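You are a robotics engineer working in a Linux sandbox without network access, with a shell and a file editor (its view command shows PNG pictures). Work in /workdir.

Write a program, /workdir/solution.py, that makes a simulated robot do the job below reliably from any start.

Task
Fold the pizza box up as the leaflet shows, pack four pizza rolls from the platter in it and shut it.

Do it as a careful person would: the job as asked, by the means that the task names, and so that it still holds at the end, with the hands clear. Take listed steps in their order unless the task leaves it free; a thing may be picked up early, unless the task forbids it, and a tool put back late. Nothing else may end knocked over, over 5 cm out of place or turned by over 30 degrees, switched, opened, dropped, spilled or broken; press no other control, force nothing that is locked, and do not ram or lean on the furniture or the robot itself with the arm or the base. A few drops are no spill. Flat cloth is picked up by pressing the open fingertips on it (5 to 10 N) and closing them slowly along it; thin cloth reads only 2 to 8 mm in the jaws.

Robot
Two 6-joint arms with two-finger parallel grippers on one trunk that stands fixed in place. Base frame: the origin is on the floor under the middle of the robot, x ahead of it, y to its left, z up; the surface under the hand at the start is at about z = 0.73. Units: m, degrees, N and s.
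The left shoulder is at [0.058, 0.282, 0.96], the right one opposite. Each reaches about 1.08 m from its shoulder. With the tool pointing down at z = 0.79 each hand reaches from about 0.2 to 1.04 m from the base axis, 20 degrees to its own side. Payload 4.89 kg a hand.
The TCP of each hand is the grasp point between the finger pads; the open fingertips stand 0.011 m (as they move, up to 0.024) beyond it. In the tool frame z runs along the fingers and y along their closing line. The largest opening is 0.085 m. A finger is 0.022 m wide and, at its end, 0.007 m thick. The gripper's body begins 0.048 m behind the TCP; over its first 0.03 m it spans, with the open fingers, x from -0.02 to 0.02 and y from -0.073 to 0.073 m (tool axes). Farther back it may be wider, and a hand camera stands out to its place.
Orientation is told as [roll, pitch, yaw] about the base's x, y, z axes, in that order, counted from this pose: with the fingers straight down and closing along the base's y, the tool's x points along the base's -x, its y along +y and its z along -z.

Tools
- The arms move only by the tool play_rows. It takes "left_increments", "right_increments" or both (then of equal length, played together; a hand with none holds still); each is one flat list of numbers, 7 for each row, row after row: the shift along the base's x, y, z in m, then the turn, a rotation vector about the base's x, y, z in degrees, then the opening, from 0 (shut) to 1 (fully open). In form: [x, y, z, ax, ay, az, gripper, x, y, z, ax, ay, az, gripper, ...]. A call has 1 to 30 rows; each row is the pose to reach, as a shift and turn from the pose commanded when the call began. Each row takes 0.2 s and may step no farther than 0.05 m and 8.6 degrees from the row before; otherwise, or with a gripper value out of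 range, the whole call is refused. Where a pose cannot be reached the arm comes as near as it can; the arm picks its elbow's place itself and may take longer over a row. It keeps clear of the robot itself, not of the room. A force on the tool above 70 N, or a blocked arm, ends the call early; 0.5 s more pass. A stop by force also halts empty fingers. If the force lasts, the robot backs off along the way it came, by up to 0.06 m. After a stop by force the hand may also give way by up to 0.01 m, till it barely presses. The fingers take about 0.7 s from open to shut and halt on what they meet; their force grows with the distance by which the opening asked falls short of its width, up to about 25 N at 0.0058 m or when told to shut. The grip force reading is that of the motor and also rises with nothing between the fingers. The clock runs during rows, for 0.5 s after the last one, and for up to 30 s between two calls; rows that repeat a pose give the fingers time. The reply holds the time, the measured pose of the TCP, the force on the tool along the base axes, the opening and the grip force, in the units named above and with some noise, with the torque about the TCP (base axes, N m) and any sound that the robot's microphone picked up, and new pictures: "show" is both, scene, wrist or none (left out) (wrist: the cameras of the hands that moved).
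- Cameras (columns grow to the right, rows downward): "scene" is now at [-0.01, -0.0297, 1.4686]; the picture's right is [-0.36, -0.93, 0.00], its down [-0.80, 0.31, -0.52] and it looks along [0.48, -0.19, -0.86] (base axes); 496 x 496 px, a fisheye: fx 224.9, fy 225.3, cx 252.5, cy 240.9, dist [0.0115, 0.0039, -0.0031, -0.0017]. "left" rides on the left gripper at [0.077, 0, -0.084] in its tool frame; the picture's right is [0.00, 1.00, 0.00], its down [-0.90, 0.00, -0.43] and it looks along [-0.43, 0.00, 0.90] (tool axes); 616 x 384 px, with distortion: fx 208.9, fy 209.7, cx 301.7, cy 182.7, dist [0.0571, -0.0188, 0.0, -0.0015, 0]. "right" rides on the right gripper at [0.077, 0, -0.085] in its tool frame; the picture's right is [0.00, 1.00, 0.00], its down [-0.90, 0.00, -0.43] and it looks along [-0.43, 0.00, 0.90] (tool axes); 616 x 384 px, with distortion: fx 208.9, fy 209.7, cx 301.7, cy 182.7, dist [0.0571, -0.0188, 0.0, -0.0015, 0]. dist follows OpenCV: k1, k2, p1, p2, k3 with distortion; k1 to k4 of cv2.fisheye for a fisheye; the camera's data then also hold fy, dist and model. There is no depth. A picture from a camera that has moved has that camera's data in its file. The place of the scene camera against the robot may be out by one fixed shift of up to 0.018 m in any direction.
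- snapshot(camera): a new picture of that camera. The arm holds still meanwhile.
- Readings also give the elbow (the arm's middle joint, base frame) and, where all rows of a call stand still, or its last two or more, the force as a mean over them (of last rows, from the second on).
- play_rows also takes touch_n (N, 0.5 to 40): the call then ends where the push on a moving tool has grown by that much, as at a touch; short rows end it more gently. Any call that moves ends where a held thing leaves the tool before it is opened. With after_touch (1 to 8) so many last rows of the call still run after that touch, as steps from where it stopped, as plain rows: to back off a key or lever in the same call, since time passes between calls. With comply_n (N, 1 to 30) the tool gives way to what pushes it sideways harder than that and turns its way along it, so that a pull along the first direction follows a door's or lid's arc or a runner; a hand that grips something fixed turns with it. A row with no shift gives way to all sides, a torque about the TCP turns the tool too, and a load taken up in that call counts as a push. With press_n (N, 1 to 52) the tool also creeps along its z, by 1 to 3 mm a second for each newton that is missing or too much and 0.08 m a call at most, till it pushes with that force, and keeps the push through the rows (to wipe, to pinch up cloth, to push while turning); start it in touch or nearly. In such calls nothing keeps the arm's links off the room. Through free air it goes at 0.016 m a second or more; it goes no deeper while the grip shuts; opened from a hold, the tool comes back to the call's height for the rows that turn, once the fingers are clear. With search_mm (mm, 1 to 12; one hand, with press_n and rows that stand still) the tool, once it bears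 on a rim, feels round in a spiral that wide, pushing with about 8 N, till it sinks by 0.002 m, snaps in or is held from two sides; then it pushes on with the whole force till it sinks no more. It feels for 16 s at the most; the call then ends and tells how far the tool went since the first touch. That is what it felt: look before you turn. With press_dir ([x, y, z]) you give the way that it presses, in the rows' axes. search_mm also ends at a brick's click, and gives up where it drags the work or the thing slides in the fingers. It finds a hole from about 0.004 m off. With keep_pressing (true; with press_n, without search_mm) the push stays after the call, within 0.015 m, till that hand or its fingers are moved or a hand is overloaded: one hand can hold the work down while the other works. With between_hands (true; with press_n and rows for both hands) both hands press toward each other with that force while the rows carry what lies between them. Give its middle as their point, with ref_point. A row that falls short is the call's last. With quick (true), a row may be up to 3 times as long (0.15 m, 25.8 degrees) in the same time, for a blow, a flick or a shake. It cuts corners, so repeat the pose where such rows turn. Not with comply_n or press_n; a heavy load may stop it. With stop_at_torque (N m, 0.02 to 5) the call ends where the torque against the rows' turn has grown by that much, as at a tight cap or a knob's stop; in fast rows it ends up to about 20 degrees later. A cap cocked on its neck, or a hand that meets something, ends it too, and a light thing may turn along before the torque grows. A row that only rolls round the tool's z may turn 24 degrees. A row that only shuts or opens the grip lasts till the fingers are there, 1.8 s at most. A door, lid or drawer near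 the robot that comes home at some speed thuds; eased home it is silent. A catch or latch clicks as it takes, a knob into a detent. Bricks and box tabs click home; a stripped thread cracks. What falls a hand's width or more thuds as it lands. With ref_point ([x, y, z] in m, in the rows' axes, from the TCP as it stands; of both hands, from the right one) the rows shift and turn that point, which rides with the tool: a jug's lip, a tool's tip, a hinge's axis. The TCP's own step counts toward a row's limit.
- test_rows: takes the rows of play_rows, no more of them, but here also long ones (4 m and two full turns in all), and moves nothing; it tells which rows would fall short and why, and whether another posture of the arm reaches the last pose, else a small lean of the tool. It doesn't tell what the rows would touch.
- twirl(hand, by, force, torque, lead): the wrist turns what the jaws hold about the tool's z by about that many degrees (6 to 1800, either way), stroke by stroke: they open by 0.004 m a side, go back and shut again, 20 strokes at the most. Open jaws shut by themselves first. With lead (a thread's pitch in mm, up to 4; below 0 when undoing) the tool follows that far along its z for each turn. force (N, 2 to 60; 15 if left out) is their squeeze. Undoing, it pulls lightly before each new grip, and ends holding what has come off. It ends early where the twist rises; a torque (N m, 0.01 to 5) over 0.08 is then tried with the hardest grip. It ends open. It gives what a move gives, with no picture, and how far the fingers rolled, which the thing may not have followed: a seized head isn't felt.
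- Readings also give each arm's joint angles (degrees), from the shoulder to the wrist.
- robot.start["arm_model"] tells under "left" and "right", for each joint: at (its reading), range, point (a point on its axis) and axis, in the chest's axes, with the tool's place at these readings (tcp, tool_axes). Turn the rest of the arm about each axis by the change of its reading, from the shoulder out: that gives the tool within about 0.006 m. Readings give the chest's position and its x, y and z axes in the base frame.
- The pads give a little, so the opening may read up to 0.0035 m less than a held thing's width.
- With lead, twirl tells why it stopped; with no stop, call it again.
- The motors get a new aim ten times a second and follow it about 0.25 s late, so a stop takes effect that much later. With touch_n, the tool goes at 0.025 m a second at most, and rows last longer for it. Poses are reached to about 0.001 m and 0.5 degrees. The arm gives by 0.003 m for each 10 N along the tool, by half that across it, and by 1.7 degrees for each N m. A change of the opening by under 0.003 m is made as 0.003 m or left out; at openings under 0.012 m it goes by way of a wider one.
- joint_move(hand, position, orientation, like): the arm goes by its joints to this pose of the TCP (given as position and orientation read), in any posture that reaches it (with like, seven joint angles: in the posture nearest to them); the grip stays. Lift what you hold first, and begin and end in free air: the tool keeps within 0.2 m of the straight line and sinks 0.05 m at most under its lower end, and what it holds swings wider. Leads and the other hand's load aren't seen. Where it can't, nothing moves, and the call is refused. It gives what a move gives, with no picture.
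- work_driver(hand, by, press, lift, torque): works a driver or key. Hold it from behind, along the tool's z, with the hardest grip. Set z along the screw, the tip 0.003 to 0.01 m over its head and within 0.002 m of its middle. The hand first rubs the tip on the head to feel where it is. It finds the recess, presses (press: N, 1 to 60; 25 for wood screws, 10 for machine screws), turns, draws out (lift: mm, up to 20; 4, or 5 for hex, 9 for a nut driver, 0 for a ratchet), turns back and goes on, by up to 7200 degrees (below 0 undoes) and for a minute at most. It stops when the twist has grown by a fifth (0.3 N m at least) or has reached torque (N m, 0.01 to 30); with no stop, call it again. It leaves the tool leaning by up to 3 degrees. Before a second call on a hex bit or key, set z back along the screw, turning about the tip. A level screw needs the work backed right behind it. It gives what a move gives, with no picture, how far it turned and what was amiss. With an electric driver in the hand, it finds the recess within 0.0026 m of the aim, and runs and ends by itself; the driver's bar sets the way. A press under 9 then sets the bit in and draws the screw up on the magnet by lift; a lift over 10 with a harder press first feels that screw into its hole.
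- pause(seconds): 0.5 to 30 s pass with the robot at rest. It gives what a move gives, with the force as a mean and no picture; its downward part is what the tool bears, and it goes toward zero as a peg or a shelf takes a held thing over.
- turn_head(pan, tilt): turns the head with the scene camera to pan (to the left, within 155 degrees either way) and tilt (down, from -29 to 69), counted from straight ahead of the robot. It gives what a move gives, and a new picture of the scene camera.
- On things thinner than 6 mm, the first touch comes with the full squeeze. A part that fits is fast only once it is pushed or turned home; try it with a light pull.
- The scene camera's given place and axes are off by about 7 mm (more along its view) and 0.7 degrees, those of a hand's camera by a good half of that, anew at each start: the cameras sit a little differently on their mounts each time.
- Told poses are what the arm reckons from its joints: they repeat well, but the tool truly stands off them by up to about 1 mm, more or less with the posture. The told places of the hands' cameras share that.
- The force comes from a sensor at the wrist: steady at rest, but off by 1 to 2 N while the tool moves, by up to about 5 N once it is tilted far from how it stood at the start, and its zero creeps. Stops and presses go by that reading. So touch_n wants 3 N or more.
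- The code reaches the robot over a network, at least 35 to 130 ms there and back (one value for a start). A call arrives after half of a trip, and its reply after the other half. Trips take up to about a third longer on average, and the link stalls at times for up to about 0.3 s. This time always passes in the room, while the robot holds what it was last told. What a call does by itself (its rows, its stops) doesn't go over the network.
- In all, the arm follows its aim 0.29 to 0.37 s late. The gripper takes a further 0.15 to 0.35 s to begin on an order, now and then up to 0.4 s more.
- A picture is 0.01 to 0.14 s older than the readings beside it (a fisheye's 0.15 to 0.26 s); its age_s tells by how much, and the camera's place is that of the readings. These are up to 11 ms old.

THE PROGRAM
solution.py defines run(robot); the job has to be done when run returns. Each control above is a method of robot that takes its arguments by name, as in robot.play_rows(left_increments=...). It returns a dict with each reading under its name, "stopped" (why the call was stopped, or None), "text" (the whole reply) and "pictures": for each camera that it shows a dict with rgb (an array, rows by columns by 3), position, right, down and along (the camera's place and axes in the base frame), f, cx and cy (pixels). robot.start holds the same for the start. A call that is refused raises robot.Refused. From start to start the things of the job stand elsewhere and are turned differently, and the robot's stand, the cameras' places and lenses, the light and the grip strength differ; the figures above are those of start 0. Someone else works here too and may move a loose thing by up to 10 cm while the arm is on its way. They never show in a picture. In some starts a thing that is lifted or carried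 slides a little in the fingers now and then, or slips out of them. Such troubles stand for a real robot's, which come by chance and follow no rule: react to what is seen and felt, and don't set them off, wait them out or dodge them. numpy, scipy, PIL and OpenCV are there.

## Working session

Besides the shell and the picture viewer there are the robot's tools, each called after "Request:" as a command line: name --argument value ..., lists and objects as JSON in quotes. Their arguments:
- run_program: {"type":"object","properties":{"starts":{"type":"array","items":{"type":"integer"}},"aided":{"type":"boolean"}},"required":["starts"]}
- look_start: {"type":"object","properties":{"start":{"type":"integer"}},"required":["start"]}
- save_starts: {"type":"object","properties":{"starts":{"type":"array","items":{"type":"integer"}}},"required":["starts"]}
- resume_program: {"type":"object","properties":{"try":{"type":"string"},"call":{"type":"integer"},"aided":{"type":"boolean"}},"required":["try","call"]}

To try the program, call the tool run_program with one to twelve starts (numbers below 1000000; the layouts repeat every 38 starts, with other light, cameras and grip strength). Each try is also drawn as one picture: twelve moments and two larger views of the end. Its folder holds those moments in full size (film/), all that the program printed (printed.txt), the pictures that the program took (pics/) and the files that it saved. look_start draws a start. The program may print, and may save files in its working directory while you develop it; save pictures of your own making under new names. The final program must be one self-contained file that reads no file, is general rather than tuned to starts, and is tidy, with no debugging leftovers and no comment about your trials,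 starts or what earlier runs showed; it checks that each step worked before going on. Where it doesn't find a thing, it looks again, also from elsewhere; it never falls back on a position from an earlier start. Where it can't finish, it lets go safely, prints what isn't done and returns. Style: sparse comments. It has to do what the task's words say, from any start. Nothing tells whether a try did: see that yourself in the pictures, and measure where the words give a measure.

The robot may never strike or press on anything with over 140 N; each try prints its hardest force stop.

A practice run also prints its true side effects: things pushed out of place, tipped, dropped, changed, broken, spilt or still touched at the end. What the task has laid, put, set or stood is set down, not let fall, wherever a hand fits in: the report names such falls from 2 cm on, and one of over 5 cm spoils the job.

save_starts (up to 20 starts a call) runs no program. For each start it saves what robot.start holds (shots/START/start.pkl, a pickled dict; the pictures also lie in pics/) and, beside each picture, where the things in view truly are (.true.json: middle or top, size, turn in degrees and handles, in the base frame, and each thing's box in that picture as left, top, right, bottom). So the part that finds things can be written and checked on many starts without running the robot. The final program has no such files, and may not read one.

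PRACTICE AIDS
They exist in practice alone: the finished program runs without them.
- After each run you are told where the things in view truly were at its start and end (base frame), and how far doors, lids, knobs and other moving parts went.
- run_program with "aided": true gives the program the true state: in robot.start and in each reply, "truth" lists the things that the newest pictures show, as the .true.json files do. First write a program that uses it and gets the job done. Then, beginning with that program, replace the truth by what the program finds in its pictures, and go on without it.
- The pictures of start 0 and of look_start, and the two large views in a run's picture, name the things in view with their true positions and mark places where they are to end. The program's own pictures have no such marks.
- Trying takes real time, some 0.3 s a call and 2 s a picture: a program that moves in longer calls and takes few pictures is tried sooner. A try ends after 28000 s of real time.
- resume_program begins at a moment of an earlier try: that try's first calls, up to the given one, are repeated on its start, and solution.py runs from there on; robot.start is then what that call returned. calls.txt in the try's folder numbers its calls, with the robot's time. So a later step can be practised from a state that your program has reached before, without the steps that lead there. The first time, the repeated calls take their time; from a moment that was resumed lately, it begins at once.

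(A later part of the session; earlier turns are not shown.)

```bash
cd /workdir && for r in 021 024 026; do echo "=== $r"; sed -n '/^def run/,$p' runs/${r}_start25/solution.py; cat runs/${r}_start25/printed.txt | cut -c1-200; done; echo ==== 030; sed -n '/^def run/,$p' tmp/exp030.py; cut -c1-200 runs/030_start25/printed.txt; echo === 032;  sed -n '/^def run/,$p' runs/032_start25/solution.py; cut -c1-200 runs/032_start25/printed.txt
```

```text
=== 021
def run(robot):
    b=Bot(robot); b.frame_truth('left')
    K=('BW','LID','LW','RW','FL')
    b.go(right=[b.up(Rr,0.12)])
    b.go(right=b.P([0,0.30,0.13],O(90),0.05),left=b.P([0,0.0,0.13],O(-90,rx=20),0.05))
    hold(b,L,[0,0.17],O(-90,rx=20))
    fold(b,Rr,0.082,180,-0.25,O(90),0.042,105,K,1)
    fold(b,Rr,0.082,0,0.25,O(90),0.042,105,K,1)
    b.go(right=b.P([0,0.32,0.12],O(0),0.05))
    fold(b,Rr,0.3155,90,0,O(0),0.0425,170,K)
#1 look t184 L(667.7 -42.9 829.0) F(-0.2 -0.5 -0.3) g49.6 R(599.0 -144.1 736.3) F(-3.1 0.1 34.0) g53.2 box(618 -116 731 yaw145 tilt0) WT=80 LBE=88 RBE=87 IW=99 FW=90 LS=89 RS=89 RFE=90 LFE=90
#5 in t199 L(-0.6 169.6 6.6) F(4.5 -1.0 27.4) g52.0 R(-99.9 250.3 1.3) F(-14.9 1.3 27.1) g52.8
#7 lifted t203 L(-0.4 169.7 7.1) F(0.6 -0.7 2.9) g49.6 R(-82.2 249.8 40.4) F(0.8 -1.0 0.0) g49.2 box(1 -1 2 yaw-1 tilt0) LBE=88 RBE=87 LS=89 RS=89 IW=99
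#8 over t208 L(-0.5 169.8 7.2) F(0.6 -0.4 2.7) g49.6 R(-50.5 249.9 32.4) F(0.2 0.2 0.2) g49.2 box(1 -1 1 yaw-1 tilt0)
#10 rest t212 L(-0.4 169.9 7.2) F(0.4 -0.7 2.4) g49.6 R(-91.9 250.0 112.1) F(0.8 -0.2 -0.3) g49.2 box(1 -1 2 yaw-1 tilt0)
#11 in t217 L(-1.1 169.5 7.3) F(-2.1 -1.1 2.5) g50.0 R(94.0 250.1 2.3) F(5.4 1.5 4.2) g50.0
#12 lifted t220 L(-0.8 169.6 7.2) F(-1.4 -1.2 3.2) g50.0 R(82.8 249.5 40.4) F(-0.1 0.9 -0.4) g49.2 box(-2 -3 2 yaw2 tilt0) RBE=87 LBE=88 RS=89 LS=89 IW=99
#13 over t225 L(-0.7 169.7 7.2) F(-1.2 -0.9 3.4) g50.0 R(50.6 250.0 33.0) F(0.3 -0.1 0.2) g49.2 box(-2 -3 1 yaw2 tilt0)
#15 rest t229 L(-0.6 169.7 7.2) F(-1.2 -1.6 3.4) g50.0 R(92.6 250.2 111.9) F(-0.1 0.2 0.3) g49.2 box(-2 -3 1 yaw2 tilt0)
#17 in t236 L(-0.8 169.0 7.3) F(-0.9 -2.4 3.2) g50.0 R(0.4 327.7 2.2) F(1.2 6.0 4.2) g50.0
#18 lifted t239 L(-1.6 167.4 9.5) F(-1.3 -5.7 6.8) g50.0 R(0.7 318.8 40.9) F(2.0 8.1 0.0) g50.0 box(-6 -14 1 yaw1 tilt0) FL=13 LID=5 RBE=87 LBE=88 RS=89 LS=89 IW=99
#19 over t244 L(-0.3 169.6 7.0) F(0.1 -1.4 3.6) g49.6 R(0.5 261.1 10.0) F(0.2 0.2 0.6) g49.2 box(-6 -14 1 yaw1 tilt0)
#21 rest t251 L(-0.3 169.5 7.1) F(-0.4 -1.6 3.4) g50.0 R(0.8 325.9 111.8) F(0.3 -0.2 -0.1) g49.2 box(-6 -14 2 yaw1 tilt0)
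=== 024
def run(robot):
    b=Bot(robot); b.frame_truth('scene')
    K=('BW','LID','LW','RW','FL')
    b.go(right=b.P([0.1,0.25,0.12],O(90),0.05),left=b.P([0,0.1,0.13],O(-90,rx=20),0.05))
    hold(b,L,[0,0.18],O(-90,rx=20),d=0.014)
    fold(b,Rr,0.082,0,0.24,O(90),0.042,105,K,1)
    b.go(left=[b.up(L,0.1),b.P([0,-0.05,0.14],O(-90,rx=20),0.05)]); b.frame_truth('scene')
    hold(b,L,[0,-0.03],O(-90,rx=20),d=0.004)
    # pinch flap, raise
    def q(psi,lean,g):
        c=np.array([0,0.0915+0.224*C(psi),0.0015+0.224*S(psi)])
        ph=90+lean
        return b.P(c+0.022*np.array([0,C(ph),S(ph)]),O(0,rx=lean),g)
    b.go(right=[b.P([0,0.313,0.12],O(0,rx=6),0.04),q(0,6,0.04)]+[q(0,6,0)]*5,show='wrist'); b.rep('pinched',only=K)
    b.go(right=[q(p,6+p*0.5,0) for p in range(5,61,5)],hold=2,show='wrist'); b.rep('60',only=K)
    b.go(right=[q(p,36,0) for p in range(55,34,-5)]+[q(35,36,0.05)]*4,hold=2,show='wrist'); b.rep('rel',only=K)
    b.go(right=b.up(Rr,0.06),left=b.up(L,0.1),hold=2,show='wrist'); b.rep('rel',only=K)
#1 look t254 L(646.8 -75.0 869.8) F(-0.4 -0.5 0.1) g49.6 R(434.2 -383.9 841.9) F(-0.2 0.0 0.1) g50.4 box(620 -115 732 yaw146 tilt0) WT=80 IW=98 FW=90 RFE=90 RS=89 LS=89 LW=52 RW=3 LBE=88
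#4 in t264 L(-2.1 181.2 6.4) F(3.8 0.3 37.8) g52.8 R(97.3 241.2 2.6) F(11.6 1.7 0.5) g51.6
#5 lifted t268 L(-2.3 181.1 6.4) F(3.9 0.3 37.3) g52.8 R(87.0 241.0 42.5) F(8.1 3.3 1.7) g51.6 box(-0 0 2 yaw0 tilt0) RW=46 LBE=88 RBE=87 LW=52 FL=96 LS=89 RS=89 IW=98
#6 over t273 L(-2.3 181.1 6.4) F(4.0 0.0 37.4) g52.8 R(53.5 240.5 35.0) F(5.2 -0.3 3.1) g50.8 box(-0 0 2 yaw0 tilt0) RW=94 FL=96 LW=52
#8 rest t278 L(-2.4 181.0 6.4) F(4.2 0.4 37.7) g52.8 R(92.8 240.0 112.5) F(-0.1 0.1 -0.1) g50.4 box(-0 0 2 yaw0 tilt0) LW=52 RW=50 FL=96
#11 look t281 L(0.4 -50.5 139.9) F(-0.3 0.1 -0.3) g49.6 R(91.9 239.6 112.4) F(0.6 -0.1 0.2) g50.4 box(0 -1 2 yaw0 tilt0) WT=80 RW=50 IW=98 FW=90 RFE=90 FL=96 RS=89 LS=89 RBE=87
#13 pinched t288 L(-0.8 -30.1 6.5) F(2.4 0.7 21.7) g51.2 R(0.3 313.1 23.4) F(0.2 1.2 0.1) g2.8 box(0 -0 1 yaw-0 tilt0) FL=96 RW=50 LW=52
#14 60 t292 L(-1.0 -30.1 6.5) F(2.3 0.9 21.8) g51.2 R(0.6 191.3 212.9) F(0.7 -0.1 -2.9) g2.8 box(-0 1 1 yaw-0 tilt0) FL=64 LID=9
#15 rel t296 L(-1.0 -30.1 6.5) F(2.0 0.9 21.8) g51.2 R(0.9 262.1 148.5) F(-0.3 0.2 -0.2) g50.0 box(-0 1 1 yaw-0 tilt0) FL=90 LID=-2
#17 rel t298 L(0.5 -29.9 96.1) F(-0.4 -0.4 -0.4) g49.6 R(0.1 262.0 207.6) F(0.1 0.6 -0.6) g50.0 box(-0 1 1 yaw-0 tilt0) FL=90 BW=11 LID=-2
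=== 026
def run(robot):
    b=Bot(robot); b.frame_truth('scene')
    K=('BW','LID','LW','RW','FL')
    press(b,L,[0,-0.04],O(-90,rx=30),20)
    g=0.085
    f=lambda lean,u,z:hinged(b,0.0915,90,0,O(0),lean,u,z,g)
    def q(psi,r=0.2245,lean=35): return f(lean,r*C(psi)-0.015*S(lean),0.0015+r*S(psi)-0.015*C(lean))
    b.go(right=[f(35,0.24,0.12),q(9,0.24),q(9,0.228),q(9)],hold=2,show='wrist'); b.rep('at',only=K)
    b.go(right=[q(p) for p in range(12,61,4)],hold=2,show='wrist'); b.rep('60',only=K)
    b.go(right=[f(35,0.205*C(p),0.205*S(p)) for p in range(60,91,5)],hold=2,show='wrist'); b.rep('90',only=K)
    b.go(right=[f(35,-0.152*C(be),0.0527+0.152*S(be)) for be in range(85,49,-5)],hold=4,show='both'); b.rep('130',only=K)
    b.wait(2)
    b.go(right=[f(35,-0.152*C(be),0.0527+0.152*S(be)) for be in range(55,91,5)]+[f(35,0.215*C(p),0.215*S(p)) for p in range(85,44,-5)],hold=2,show='both'); b.rep('rest',only=K)
    unpress(b,L)
    b.go(right=f(35,0.2,0.25),show='both'); b.rep('rest',only=K)
#1 look t298 L(636.4 -89.0 826.0) F(0.5 0.1 -0.4) g49.6 R(473.9 -331.5 937.7) F(-0.4 -0.4 -0.6) g50.0 box(620 -115 731 yaw146 tilt0) WT=81 IW=98 FW=90 RS=89 LS=89 RBE=87 LBE=88 FL=90 BW=11 LID=-2
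#3 press t301 L(-1.0 -39.5 8.3) F(4.5 2.3 20.0) g50.8 R(1.4 262.2 208.2) F(0.1 0.3 -0.5) g50.0
t: 301.2
left_position: [0.6485, -0.0739, 0.7562]
left_orientation: [0.0, -29.7, -123.9]
left_wrist_force: [-5.0, 0.6, 20.0]
left_mean force: [-3.34, 0.27, 14.12]
left_still pressing with: 20
left_wrist_torque: [0.29, -0.02, -0.06]
left_finger_gap: 0.0508
left_finger_force: 4.1
left_joint angles: [2
#4 at t305 L(-1.0 -39.5 8.3) F(2.2 3.7 19.6) g50.8 R(0.8 270.1 49.1) F(0.6 -0.2 0.7) g84.8 box(0 -0 1 yaw-0 tilt0) FL=90 LID=-2 RW=50
#5 60 t309 L(-1.0 -39.6 8.3) F(2.2 3.5 19.2) g50.8 R(0.3 161.0 208.4) F(1.5 0.1 0.4) g85.2 box(0 -0 1 yaw-0 tilt0) FL=90 LID=10 RW=50 LW=52
#6 90 t312 L(-1.0 -39.6 8.3) F(1.9 3.2 19.5) g50.8 R(0.6 57.9 230.3) F(1.5 0.1 0.9) g85.2 box(0 -0 1 yaw-0 tilt0) FL=90 LID=10 RW=50 LW=52
#7 130 t315 L(-1.1 -39.7 8.3) F(1.8 3.5 19.6) g50.8 R(0.6 -40.0 194.2) F(1.2 0.1 1.9) g85.2 box(0 -0 1 yaw-0 tilt0) FL=90 LID=39 BW=90 RW=50 LW=52
#9 rest t322 L(-1.1 -39.7 8.3) F(2.2 3.0 19.6) g50.8 R(0.3 209.4 176.5) F(0.7 -0.9 0.9) g84.8 box(-0 -1 1 yaw-0 tilt0) FL=90 LID=18 RW=50 LW=52
#12 rest t326 L(-0.0 -39.8 99.5) F(-0.3 -0.4 -0.6) g49.6 R(0.9 256.9 274.4) F(0.7 -0.4 0.9) g84.8 box(0 -0 1 yaw-0 tilt0) FL=90 BW=41
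==== 030
def run(robot):
    b=Bot(robot); b.frame_truth('scene')
    K=('BW','LID','LW','RW','FL')
    for c,(sx,sy) in zip([(0.892,0.054)],((1,-1),)):
        R=b.B@O(-90+45*sx*sy)
        P=lambda z,g:(np.array([c[0],c[1],z+ext(0.05)]),R,g)
        b.go(left=[P(0.83,0.07),P(0.76,0.07),P(0.742,0.07),P(0.742,0.07)]+[P(0.742,0.047)]*4); print(b.last['left_finger_gap'],b.last['left_finger_force'])
        Q=lambda z,g:(b.o+b.B@[sx*0.033,sy*0.033+0.003,z+ext(0.05)],R,g)
        b.go(left=[P(0.81,0.047),Q(0.08,0.047),Q(0.025,0.047),Q(0.0115,0.047)],hold=2); b.rep('placed')
        b.go(left=[Q(0.0115,0.06)]*3+[Q(0.1,0.06)])
    b.frame_truth('left')
    blk=lambda y,z:b.P([0,y,z],O(-90,rx=25),0.05,x=-0.011)
    b.go(left=[blk(-0.11,0.1),blk(-0.105,0.02),blk(-0.094,0.02)],show='wrist'); b.rep('block')
    q=lambda p:corner(b,-1,90,[-0.07,0.0915+0.205*C(p),0.205*S(p)],55)
    b.go(right=[corner(b,-1,90,[-0.07,0.30,0.2],55),q(45)])
    b.go(right=[q(p) for p in range(50,91,5)]+[wing(b,-1,90,be,0.03,s=0.15,fw=-0.012*(90-be)/35) for be in range(90,54,-5)],hold=1,show='both'); b.rep('55',only=K)
    b.go(left=[blk(-0.11,0.02),blk(-0.11,0.1)],show='both'); b.rep('unblock',only=K)
    b.go(left=[wing(b,1,-90,55,0.10,0.0,s=0.22),wing(b,1,-90,55,0.05,0.04,s=0.15),wing(b,1,-90,55,0.03,0.0,s=0.15,fw=-0.012)],hold=1,show='both'); b.rep('left',only=K)
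    def both(ps,**k): b.go(left=[wing(b,1,-90,*p) for p in ps],right=[wing(b,-1,90,*p) for p in ps],v=0.008,hold=2,show='both',**k)
    both([(55,0.03,0,0.15,-0.012),(55,-0.001,0,0.15,-0.012)]); b.rep('wings',only=K)
    both([(be,-0.001,0,0.15,-0.012+(55-be)*0.0008) for be in range(52,39,-3)]); b.rep('40',only=K)
    both([(be,-0.001,0,0.15,0.002) for be in range(38,19,-3)]); b.rep('20',only=K)
    both([(20,0.02,0,0.15,0.002)]); b.rep('out',only=K)
    both([(20,0.03,0.06,0.15,0.002)]); b.rep('off',only=K)
#1 look t350 L(628.1 -162.6 832.4) F(-0.7 0.2 -0.1) g60.0 R(476.6 -327.3 1004.5) F(-0.4 0.7 1.3) g84.8 box(620 -114 731 yaw146 tilt0) FL=90 LBE=88 LS=89 BW=41 LW=52 RBE=87 LID=18 WT=81 IW=98 RS=89
0.048 2.8
#3 placed t358 L(33.5 -29.6 11.2) F(0.6 0.4 0.7) g48.0 R(0.9 257.1 274.5) F(0.7 -0.6 0.6) g84.8
#5 look t361 L(33.1 -30.7 101.3) F(0.4 0.1 0.1) g59.6 R(0.9 257.1 274.4) F(0.6 -0.6 0.9) g84.8 box(0 0 1 yaw-0 tilt0) WT=81 FL=90 RS=89 RFE=90 IW=98 FW=90 RBE=87 LS=89 LBE=88 BW=41
#6 block t363 L(0.3 -104.1 15.0) F(-0.2 -0.9 -0.3) g49.6 R(1.2 257.2 274.5) F(0.7 -0.2 0.7) g84.8 box(0 0 1 yaw-0 tilt0) FW=90 IW=98 WT=81 RFE=90 FL=90 RS=89 LS=89 LID=18 RBE=87 LBE=88
#8 55 t372 L(0.5 -104.1 15.3) F(-0.1 -0.7 -0.3) g49.6 R(-92.3 21.2 160.2) F(1.5 -0.7 1.0) g50.0 box(-0 -0 1 yaw-0 tilt0) LW=52 FL=90 LID=31 BW=89 RW=50
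#9 unblock t373 L(-0.2 -120.1 95.0) F(0.3 -0.5 -0.7) g49.6 R(-92.2 21.2 160.3) F(1.5 -1.0 1.1) g50.0 box(-0 -0 1 yaw-0 tilt0) LW=52 FL=90 LID=31 RW=50
#10 left t377 L(92.2 20.5 159.9) F(0.3 0.6 1.9) g50.0 R(-92.4 21.2 160.3) F(1.7 -1.1 0.8) g50.0 box(-0 -0 1 yaw-0 tilt0) RW=50 LW=52 FL=90 LID=31 BW=90
#11 wings t379 L(62.6 21.4 160.1) F(6.7 0.5 1.6) g50.8 R(-62.7 21.4 160.6) F(-4.8 -1.4 0.9) g50.8 box(-2 -1 1 yaw-0 tilt0) RW=78 LW=89 FL=90 LID=31 BW=89
#12 40 t382 L(62.3 -17.5 134.7) F(5.2 0.8 2.1) g50.4 R(-62.2 -17.6 135.0) F(-2.9 -1.4 1.4) g50.4 box(1 -13 1 yaw-0 tilt0) RW=85 LW=86 LID=46 FL=90 BW=90
#13 20 t385 L(61.9 -42.7 91.2) F(2.2 0.1 2.5) g50.0 R(-61.7 -42.7 91.9) F(-1.6 -1.8 1.1) g50.4 box(1 -16 1 yaw-0 tilt0) RW=87 LW=87 LID=68 FL=90 BW=90
#14 out t386 L(82.0 -42.9 90.7) F(-0.1 -0.9 1.1) g49.6 R(-81.6 -43.0 90.7) F(1.4 -0.7 0.4) g50.0 box(1 -16 1 yaw-0 tilt0) RW=87 LW=87 LID=68 FL=90 BW=90
#15 off t389 L(91.7 -22.2 147.2) F(-0.1 -1.1 0.9) g49.6 R(-91.9 -22.0 147.3) F(1.3 -1.3 0.0) g50.0 box(1 -16 1 yaw-0 tilt0) LW=87 RW=87 LID=68 FL=90 BW=90
=== 032
def run(robot):
    b=Bot(robot); b.frame_truth('scene')
    K=('BW','LID','LW','RW','FL')
    for c,(sx,sy) in zip([(0.892,0.054)],((1,-1),)):
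        R=b.B@O(-90+45*sx*sy)
        P=lambda z,g:(np.array([c[0],c[1],z+ext(0.05)]),R,g)
        b.go(left=[P(0.83,0.07),P(0.76,0.07),P(0.742,0.07),P(0.742,0.07)]+[P(0.742,0.047)]*4); print(b.last['left_finger_gap'],b.last['left_finger_force'])
        Q=lambda z,g:(b.o+b.B@[sx*0.033,sy*0.033+0.003,z+ext(0.05)],R,g)
        b.go(left=[P(0.81,0.047),Q(0.08,0.047),Q(0.025,0.047),Q(0.0115,0.047)],hold=2); b.rep('placed')
        b.go(left=[Q(0.0115,0.06)]*3+[Q(0.1,0.06)])
    b.frame_truth('left')
    blk=lambda y,z:b.P([0,y,z],O(-90,rx=25),0.05,x=-0.011)
    b.go(left=[blk(-0.11,0.1),blk(-0.105,0.02),blk(-0.094,0.02)],show='wrist'); b.rep('block')
    q=lambda p:corner(b,-1,90,[-0.07,0.0915+0.205*C(p),0.205*S(p)],55)
    b.go(right=[corner(b,-1,90,[-0.07,0.30,0.2],55),q(45)])
    b.go(right=[q(p) for p in range(50,91,5)]+[wing(b,-1,90,be,0.03,s=0.15,fw=-0.004*(90-be)/35) for be in range(90,54,-5)],hold=1,show='both'); b.rep('55',only=K)
    b.go(left=[blk(-0.11,0.02),blk(-0.11,0.1)],show='both'); b.rep('unblock',only=K)
    b.go(left=[wing(b,1,-90,55,0.10,0.0,s=0.22),wing(b,1,-90,55,0.05,0.04,s=0.15),wing(b,1,-90,55,0.03,0.0,s=0.15,fw=-0.004)],hold=1,show='both'); b.rep('left',only=K)
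    def both(ps,**k): b.go(left=[wing(b,1,-90,*p) for p in ps],right=[wing(b,-1,90,*p) for p in ps],v=0.008,hold=2,show='both',**k)
    both([(55,0.03,0,0.15,-0.004),(55,-0.001,0,0.15,-0.004)]); b.rep('wings',only=K)
    both([(be,-0.001,0,0.15,-0.004) for be in range(52,39,-3)]); b.rep('40',only=K)
    both([(be,-0.001,0,0.15,-0.004) for be in range(38,19,-3)]); b.rep('20',only=K)
    both([(20,0.02,0,0.15,-0.004)]); b.rep('out',only=K)
    both([(20,0.03,0.06,0.15,-0.004)]); b.rep('off',only=K)
    b.frame_truth()
    b.go(right=b.P([-0.03,0.2,0.2],O(90),0.05))
    g=0.04
    def fl(beta,e,n=0):
        R=O(0,rx=32-beta)
        return b.P(lidpt(beta,0.1745+e-g*C(32),0,n),R,g,y=np.sign(O(0)[1,1])*g/2)
    b.go(left=[fl(22,0.02,0.05),fl(22,0.02,0.002)],hold=1,show='both'); b.rep('at',only=K)
    b.go(left=[fl(22,-0.006,0)],v=0.008,hold=2,show='both'); b.rep('in',only=K)
    for b0,b1 in ((22,15),(15,9)):
        b.go(left=[fl(be,-0.006) for be in np.linspace(b0,b1,5)],v=0.008,hold=2,show='both'); b.rep('down',only=K)
    b.go(left=[fl(9,0.02),fl(9,0.02,0.04)],v=0.01,hold=1,show='both'); b.rep('off',only=K)
    P=lambda z:b.P([0,-0.055,z],O(-90),0.06)
    b.go(left=[P(0.12),P(0.085)])
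    for z in (0.066,0.058,0.054,0.051):
        b.go(left=P(z),v=0.004,hold=2,show='wrist'); b.rep('press',only=K)
    b.go(left=P(0.15),hold=2,show='both'); b.rep('off',only=K)
    b.wait(10); b.rep('later',cam='left')
#1 look t350 L(628.1 -162.6 832.4) F(-0.7 0.2 -0.1) g60.0 R(476.6 -327.3 1004.5) F(-0.4 0.7 1.3) g84.8 box(620 -114 731 yaw146 tilt0) FL=90 LBE=88 LS=89 BW=41 LW=52 RBE=87 LID=18 WT=81 IW=98 RS=89
0.048 2.8
#3 placed t358 L(33.2 -30.2 11.1) F(0.5 0.9 1.5) g48.0 R(1.0 257.3 274.5) F(0.8 -0.4 1.0) g84.8
#5 look t360 L(33.4 -30.1 102.0) F(-0.2 0.3 0.4) g59.6 R(1.1 257.3 274.4) F(0.7 -0.9 0.4) g84.8 box(0 0 1 yaw-0 tilt0) WT=81 FL=90 RS=89 IW=98 RFE=90 FW=90 RBE=87 LS=89 LBE=88 BW=41
#6 block t363 L(0.4 -104.2 14.8) F(-0.2 -0.5 -0.3) g49.6 R(1.2 257.4 274.5) F(1.0 -0.8 0.9) g84.8 box(0 0 1 yaw-0 tilt0) FW=90 IW=98 WT=81 RFE=90 FL=90 RS=89 LS=89 LID=18 RBE=87 LBE=88
#8 55 t371 L(0.5 -104.4 14.9) F(-0.4 -0.7 -0.2) g49.6 R(-91.5 13.2 160.2) F(1.8 -1.1 1.1) g50.0 box(-0 -0 1 yaw1 tilt0) LW=52 FL=90 LID=32 RW=50 BW=90
#9 unblock t373 L(0.5 -120.4 95.4) F(-0.2 -0.0 -0.5) g49.6 R(-91.5 13.1 160.2) F(1.5 -0.7 1.2) g50.0 box(-0 -0 1 yaw1 tilt0) LW=52 FL=90 LID=32 RW=50
#10 left t376 L(92.4 12.7 160.0) F(0.6 0.7 1.6) g50.0 R(-91.7 13.3 160.2) F(1.7 -1.4 0.8) g50.0 box(0 -1 1 yaw1 tilt0) RW=50 LW=52 FL=90 LID=33 BW=90
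#11 wings t378 L(62.6 12.9 160.3) F(6.1 0.1 2.6) g50.8 R(-63.3 13.4 160.6) F(-5.0 -2.3 0.9) g50.8 box(-3 -2 2 yaw-1 tilt0) RW=76 LW=89 FL=90 LID=33 BW=90
#12 40 t381 L(62.6 -10.2 144.0) F(7.2 5.1 18.1) g52.4 R(-63.6 -10.6 144.4) F(-2.5 5.8 20.8) g53.2 box(-2 -10 1 yaw-0 tilt0) RW=78 LW=87 FL=90 LID=41 BW=91
  STOP stopped in row 8 (left hand): the force on the tool passed its limit at 70 N (the readings
#15 20 t386 L(60.6 -30.5 119.1) F(5.2 1.8 10.7) g51.6 R(-70.5 -33.9 119.4) F(-0.1 1.5 4.6) g49.6 box(-6 -58 1 yaw2 tilt0) RW=73 LW=85 LID=41 FL=90 BW=91
#17 out t390 L(75.8 -30.9 106.2) F(-14.4 9.5 23.2) g54.4 R(-78.7 -36.0 107.8) F(12.5 9.1 38.5) g55.6 box(-6 -68 1 yaw2 tilt0) RW=51 LW=70 LID=42 FL=90 BW=91
#18 off t393 L(90.9 -15.2 148.8) F(0.3 -1.2 1.1) g50.4 R(-90.4 -16.9 148.2) F(1.1 -0.9 -0.1) g50.0 box(-2 -120 1 yaw1 tilt0) LW=52 RW=51 LID=27 FL=90 BW=70
#20 at t400 L(-1.5 -75.1 115.7) F(-0.4 1.8 3.3) g41.6 R(-29.0 199.3 200.6) F(0.4 0.1 0.1) g50.0 LID=60 FL=90 RW=27 LW=27 BW=91
#21 in t402 L(-1.0 -51.9 102.9) F(-0.2 0.7 2.4) g40.4 R(-29.0 199.3 200.6) F(0.2 0.4 0.3) g50.0 LID=63 FL=90 RW=22 BW=91 LW=22
#22 down t404 L(-2.4 -57.0 86.2) F(-1.8 -0.4 3.7) g40.4 R(-29.0 199.3 200.6) F(0.2 0.6 0.0) g50.0 LID=74 RW=8 FL=90 BW=91 LW=8
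#23 down t407 L(-2.5 -60.1 78.3) F(3.3 -0.7 18.2) g42.0 R(-28.7 199.5 200.9) F(0.3 0.2 0.5) g50.0 LID=75 RW=8 FL=90 BW=90 LW=8
#24 off t410 L(-0.9 -78.6 112.2) F(-0.2 0.3 0.1) g40.0 R(-29.0 199.3 200.5) F(0.9 -0.1 0.0) g50.0 LID=65 FL=90 RW=20 LW=20 BW=90
#26 press t415 L(-1.8 -55.9 69.2) F(0.1 -1.5 5.0) g60.0 R(-29.0 199.3 200.6) F(0.2 0.2 0.4) g50.0 LID=86 BW=82 RW=4 FL=90 LW=4
#27 press t417 L(-2.4 -56.3 62.9) F(0.1 -3.3 7.7) g60.4 R(-28.9 199.2 200.6) F(0.3 -0.1 0.0) g50.0 LID=91 BW=82 RW=-5 FL=90 LW=-5
#28 press t418 L(-2.6 -56.3 60.7) F(-0.6 -3.0 10.3) g60.4 R(-28.8 199.3 200.6) F(0.5 0.2 0.5) g50.0 LID=92 BW=82 RW=-8 LW=-8 FL=90
#29 press t420 L(-2.0 -56.4 58.4) F(-0.1 -3.5 12.1) g60.8 R(-28.9 199.3 200.7) F(0.3 -0.1 0.5) g50.0 LID=94 BW=82 RW=-14 LW=-14 FL=90
#30 off t422 L(-1.5 -54.9 151.2) F(0.1 0.3 0.3) g60.0 R(-28.9 199.3 200.5) F(0.4 -0.0 0.1) g50.0 box(-19 -92 1 yaw-9 tilt0) FL=90 LID=67 RW=4 LW=5 BW=65
#32 later t432 L(-1.5 -54.8 151.1) F(0.2 0.2 -0.1) g60.0 R(-29.0 199.2 200.5) F(0.6 -0.5 -0.1) g50.0 box(-19 -92 1 yaw-9 tilt0) FL=90 LID=67 RW=4 LW=5 BW=65 RS=89 LBE=88 WT=76 LS=89 IW=103 FW=90
```

```bash
cd /workdir && cat dev.py cam.py sheet.py t3.py; cat shots/25/pics/*scene*.true.json | head -c 5000
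```

```text
# dev helpers: loads the src parts as one module
import glob, numpy as np, cv2, json, pickle
from PIL import Image
src=''.join(open(f).read() for f in sorted(glob.glob('/workdir/src/[a-y]_*.py')))
exec(compile(src,'src','exec'))
np.set_printoptions(precision=4,suppress=True,linewidth=200)
import cam
def overlay(view,box,scale=2,reach=3):
    im=cv2.resize(view.picture['rgb'],None,fx=scale,fy=scale,interpolation=cv2.INTER_CUBIC)
    o=Outline(view,box); m=o.match(reach)
    for p,d,s in zip(o.pixels,m,o.seen):
        c=(0,200,0) if abs(d)<1.2 else (255,0,0) if s else (80,80,255)
        cv2.circle(im,tuple(int(x) for x in ((p+.5)*scale-.5)*16),int(16*1.3),c,-1,cv2.LINE_AA,4)
    return im if view.name=='scene' else im[::-1,::-1]
def sheet(ims,cols,path='tmp/a.png'):
    w=max(m.shape[1] for m in ims); h=max(m.shape[0] for m in ims)
    W=np.zeros((h*((len(ims)+cols-1)//cols),w*cols,3),np.uint8)
    for i,m in enumerate(ims): W[h*(i//cols):,w*(i%cols):][:m.shape[0],:m.shape[1]]=m
    Image.fromarray(W).save(path)
def truepose(T):
    b=T['pizza box']; yaw=b['yaw']
    K={'back wall':(0,.0915),'front wall':(0,-.0915),'left side':(-.0865,0),'right side':(.0865,0),'lid':(0,.1425),'lid flap':(0,.3155)}
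    A=[(0,0)];Bq=[b['centre'][:2]]
    for k,v in K.items():
        if 'pizza box '+k in T and abs(T['pizza box '+k]['pivot'][2]-.7315)<.002: A.append(v); Bq.append(T['pizza box '+k]['pivot'][:2])
    A=np.array(A,float);Bq=np.array(Bq)
    if len(A)>2:
        a=(A-A.mean(0))@[1,1j]; c=(Bq-Bq.mean(0))@[1,1j]; y2=np.degrees(np.angle((c*a.conj()).sum()))
        yaw+=np.clip(wrap(y2-yaw),-.5,.5)
    o=(Bq-A@turn(Z,yaw)[:2,:2].T).mean(0)
    return np.array([o[0],o[1],yaw])
import numpy as np, cv2, pickle, json
def project(p, P):
    P=np.atleast_2d(P)-np.array(p['position'])
    X=np.stack([P@np.array(p['right']),P@np.array(p['down']),P@np.array(p['along'])],-1)
    d=np.array(p['dist'])
    if p['model']=='fisheye':
        r=np.hypot(X[...,0],X[...,1])+1e-12; th=np.arctan2(r,X[...,2])
        t=th*(1+d[0]*th**2+d[1]*th**4+d[2]*th**6+d[3]*th**8)
        x=X[...,0]*t/r; y=X[...,1]*t/r
    else:
        z=np.maximum(X[...,2],1e-6); a=X[...,0]/z; b=X[...,1]/z; r2=np.minimum(a*a+b*b,4.0)
        k=1+d[0]*r2+d[1]*r2**2+d[4]*r2**3
        x=a*k+2*d[2]*a*b+d[3]*(r2+2*a*a); y=b*k+d[2]*(r2+2*b*b)+2*d[3]*a*b
    return np.stack([p['cx']+p['f']*x,p['cy']+p['fy']*y],-1)
def ortho(p,c,yaw,w,h,res,z=0.733):
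    a=np.radians(yaw); u=np.array([np.cos(a),np.sin(a),0]); v=np.array([-np.sin(a),np.cos(a),0])
    X,Y=np.meshgrid((np.arange(int(w/res))-int(w/res)/2)*res,-(np.arange(int(h/res))-int(h/res)/2)*res)
    P=np.array([c[0],c[1],z])+X[...,None]*u+Y[...,None]*v
    q=project(p,P).astype(np.float32)
    return cv2.remap(p['rgb'],q[...,0],q[...,1],cv2.INTER_CUBIC)
def start(s): return pickle.load(open(f'/workdir/shots/{s}/start.pkl','rb'))
def truth(s):
    seen={}
    for c in ['scene','left','right']:
        for t in json.load(open(f'/workdir/shots/{s}/pics/000_{c}.true.json'))['things']:
            seen[t['name'] if t['name']!='pizza roll' else 'roll%s'%t['centre']]=t
    return seen
def load(path):
    from PIL import Image
    p=json.load(open(path.replace('.png','.json'))); p['rgb']=np.array(Image.open(path).convert('RGB')); return p
import sys,glob
from PIL import Image, ImageDraw
# sheet.py run pattern [cols] [scale] [from] [to] [crop]
run=sorted(glob.glob('runs/*'))[-1] if sys.argv[1]=='last' else glob.glob('runs/%s*'%sys.argv[1])[0]
f=sorted(sum([glob.glob(run+'/pics/*%s.png'%p) for p in sys.argv[2].split(',')],[]))
f=[x for x in f if '/000_' not in x]
cols=int(sys.argv[3]) if len(sys.argv)>3 else 3; sc=float(sys.argv[4]) if len(sys.argv)>4 else 1
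if len(sys.argv)>6: f=f[int(sys.argv[5]):(None if sys.argv[6]=='e' else int(sys.argv[6]))]
ims=[]
for x in f:
    m=Image.open(x).convert('RGB')
    if 'scene' not in x: m=m.rotate(180)
    if len(sys.argv)>7: m=m.crop(tuple(map(int,sys.argv[7].split(','))))
    m=m.resize((int(m.width*sc),int(m.height*sc)),Image.LANCZOS); ImageDraw.Draw(m).text((3,3),x.split('/')[-1],fill=(255,255,0)); ims.append(m)
w=max(m.width for m in ims); h=max(m.height for m in ims)
W=Image.new('RGB',(w*cols,h*((len(ims)+cols-1)//cols)))
for i,m in enumerate(ims): W.paste(m,(w*(i%cols),h*(i//cols)))
W.save('tmp/a.png'); print(run,len(ims),W.size)
from dev import *
import time,sys
ims=[]
for s in map(int,sys.argv[1:]):
    st=cam.start(s); T=cam.truth(s); tp=truepose(T)
    arms={h:Arm(st,h) for h in (LEFT,RIGHT)}
    if not ims:
        for h in arms:
            a=arms[h]; print(vars(a), a.posture(np.array(st[h+'_position']),tool(180)),st[h+'_joint angles'])
    C={k:Camera(k) for k in st['pictures']}
    for k,p in st['pictures'].items(): C[k].balance(p,Box(tp))
    V={k:View(C[k],p) for k,p in st['pictures'].items()}
    f=fit([V['left'],V['right']],Box(tp),mounts=[V['left'].mount,V['right'].mount])
    t=time.time(); g=Ground(V.values(),f); t1=time.time()-t
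    p,gain=choose_workplace(f,g,arms)
    m=[arms[h].margin(place(p,np.array(tip)-.02*ax[:,2]),turn(Z,p[2])@ax) for h,tip,ax in WORKING_POSES]
    print(s,f.pose.round(3),p.round(3),'gain %.1f cost %.1f'%(gain**.5*1000,awkwardness(p[None],g,arms)[0]**.5*1000),np.int32(np.array(m)*1000),np.int32(g.at(g.table,place(p,BORNE))*1000),int(g.at(g.leaflet,place(p,WRIST_ROOM)).min()*1000),'%.1f %.1f'%(t1,time.time()-t))
    cells=grid(np.arange(300),np.arange(300)).reshape(300,300,2)[...,::-1]; im=np.nan_to_num(V["scene"].sample(V["scene"].project(np.dstack([g.corner+cells*g.CELL,np.full((300,300),TABLE)])),V["scene"].rgb)).clip(0,255).astype(np.uint8); im[abs(g.table)<.006]=(255,0,255); im[g.platter<0]=(0,80,255); im[g.leaflet<0]=(200,200,255)
    for pose,c in ((f.pose,(255,255,255)),(p,(0,255,0))):
        for q in PANELS.values(): cv2.polylines(im,[np.int32((place(pose,q.corners)[:,:2]-g.corner)/g.CELL)],True,c)
    l=T.get('pizza box leaflet')
    if l: cv2.polylines(im,[np.int32((place((*l['centre'][:2],l['yaw']),[(-.21,-.097,0),(.21,-.097,0),(.21,.097,0),(-.21,.097,0)])[:,:2]-g.corner)/g.CELL)],True,(255,0,0))
    for a in arms.values(): cv2.circle(im,tuple(np.int32((a.base[:2]-g.corner)/g.CELL).tolist()),5,(255,255,0),-1)
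    im=np.ascontiguousarray(im.transpose(1,0,2)[::-1,::-1]); cv2.putText(im,str(s),(3,15),0,.5,(255,255,0)); ims.append(im)
sheet([cv2.resize(m,(230,230),interpolation=cv2.INTER_AREA) for m in ims],8)
{"time_s": 0.0, "things": [{"name": "pizza box", "centre": [0.645, -0.137, 0.731], "size": [0.173, 0.183, 0.003], "yaw": 144.0, "tilt": 0, "foot_top_z": [0.73, 0.733], "box": [219, 184, 274, 224]}, {"name": "pizza roll", "centre": [0.817, 0.108, 0.745], "size": [0.054, 0.054, 0.022], "yaw": 124.0, "tilt": 0, "foot_top_z": [0.734, 0.756], "box": [185, 178, 196, 188]}, {"name": "pizza box inside", "top": [0.644, -0.138, 0.733], "size": [0.146, 0.146], "yaw": 144.0}, {"name": "pizza roll", "centre": [0.866, 0.176, 0.745], "size": [0.054, 0.054, 0.022], "yaw": 54.0, "tilt": 0, "foot_top_z": [0.734, 0.756], "box": [172, 174, 183, 184]}, {"name": "pizza roll", "centre": [0.941, 0.122, 0.745], "size": [0.054, 0.054, 0.022], "yaw": -166.0, "tilt": 0, "foot_top_z": [0.734, 0.756], "box": [183, 164, 192, 172]}, {"name": "pizza roll", "centre": [0.892, 0.054, 0.745], "size": [0.054, 0.054, 0.022], "yaw": -96.0, "tilt": 0, "foot_top_z": [0.734, 0.756], "box": [195, 166, 206, 176]}, {"name": "pizza box back wall", "centre": [0.576, -0.231, 0.731], "moves": "turns", "axis": [-0.81, 0.59, 0.0], "pivot": [0.591, -0.21, 0.731], "now": -0.0, "shut_open": [90.0, 0.0], "box": [260, 195, 286, 228]}, {"name": "pizza box left back ear", "centre": [0.667, -0.297, 0.731], "handles": [[0.645, -0.309, 0.731]], "moves": "turns", "axis": [-0.81, 0.59, 0.0], "pivot": [0.684, -0.274, 0.731], "now": 0.0, "shut_open": [90.0, 0.0], "box": [274, 189, 289, 199]}, {"name": "pizza box lid", "centre": [0.51, -0.322, 0.731], "moves": "turns", "axis": [-0.81, 0.59, 0.0], "pivot": [0.561, -0.252, 0.731], "now": 0.0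, "shut_open": [90.0, 0.0], "box": [271, 200, 322, 242]}, {"name": "pizza box left lid wing", "centre": [0.59, -0.385, 0.731], "handles": [[0.595, -0.403, 0.731]], "moves": "turns", "axis": [-0.59, -0.81, 0.0], "pivot": [0.576, -0.37, 0.731], "now": 0.0, "shut_open": [90.0, 0.0], "box": [286, 197, 321, 212]}, {"name": "pizza box left side", "centre": [0.736, -0.203, 0.731], "moves": "turns", "axis": [-0.59, -0.81, 0.0], "pivot": [0.715, -0.188, 0.731], "now": 0.0, "shut_open": [90.0, 0.0], "box": [239, 178, 278, 195]}, {"name": "pizza box right back ear", "centre": [0.486, -0.165, 0.731], "handles": [[0.476, -0.185, 0.731]], "moves": "turns", "axis": [-0.81, 0.59, 0.0], "pivot": [0.502, -0.141, 0.731], "now": 0.0, "shut_open": [90.0, 0.0], "box": [254, 224, 272, 236]}, {"name": "pizza box right lid wing", "centre": [0.426, -0.264, 0.731], "handles": [[0.406, -0.265, 0.731]], "moves": "turns", "axis": [0.59, 0.81, 0.0], "pivot": [0.444, -0.273, 0.731], "now": 0.0, "shut_open": [90.0, 0.0], "box": [273, 228, 310, 249]}, {"name": "pizza box right side", "centre": [0.555, -0.07, 0.731], "moves": "turns", "axis": [0.59, 0.81, 0.0], "pivot": [0.575, -0.085, 0.731], "now": 0.0, "shut_open": [90.0, 0.0], "box": [214, 210, 259, 233]}, {"name": "pizza box lid flap", "centre": [0.446, -0.408, 0.731], "handles": [[0.438, -0.42, 0.731]], "moves": "turns", "axis": [-0.81, 0.59, 0.0], "pivot": [0.459, -0.391, 0.731], "now": 0.0, "shut_open": [90.0, 0.0], "box": [312, 213, 330, 243]}, {"name": "pizza box leaflet", "centre": [0.91, -0.307, 0.863], "size": [0.42, 0.193, 0.265], "yaw": -118.0, "tilt": 0, "foot_top_z": [0.73, 0.995], "box": [225, 107, 324, 183]}]}
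```

View /workdir/start0/pics/000_scene.png

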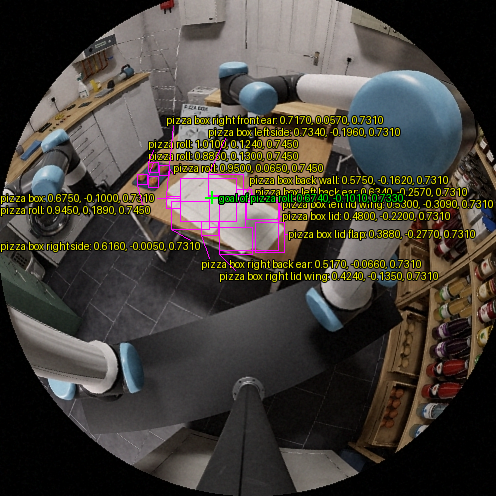

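```bash
cd /workdir && ls runs/030_start25 runs/030_start25/pics | head -60; python3 sheet.py 030 left,right 4 0.7 -16 e
```

```text
runs/030_start25:
calls.txt
film
film.png
pics
printed.txt
solution.py

runs/030_start25/pics:
168_scene.json
168_scene.png
172_left.json
172_left.png
173_left.json
173_left.png
175_right.json
175_right.png
175_scene.json
175_scene.png
176_left.json
176_left.png
176_scene.json
176_scene.png
177_left.json
177_left.png
177_scene.json
177_scene.png
178_left.json
178_left.png
178_right.json
178_right.png
178_scene.json
178_scene.png
179_left.json
179_left.png
179_right.json
179_right.png
179_scene.json
179_scene.png
180_left.json
180_left.png
180_right.json
180_right.png
180_scene.json
180_scene.png
181_left.json
181_left.png
181_right.json
181_right.png
181_scene.json
181_scene.png
182_left.json
182_left.png
182_right.json
182_right.png
182_scene.json
182_scene.png
runs/030_start25 15 (1724, 1072)
```

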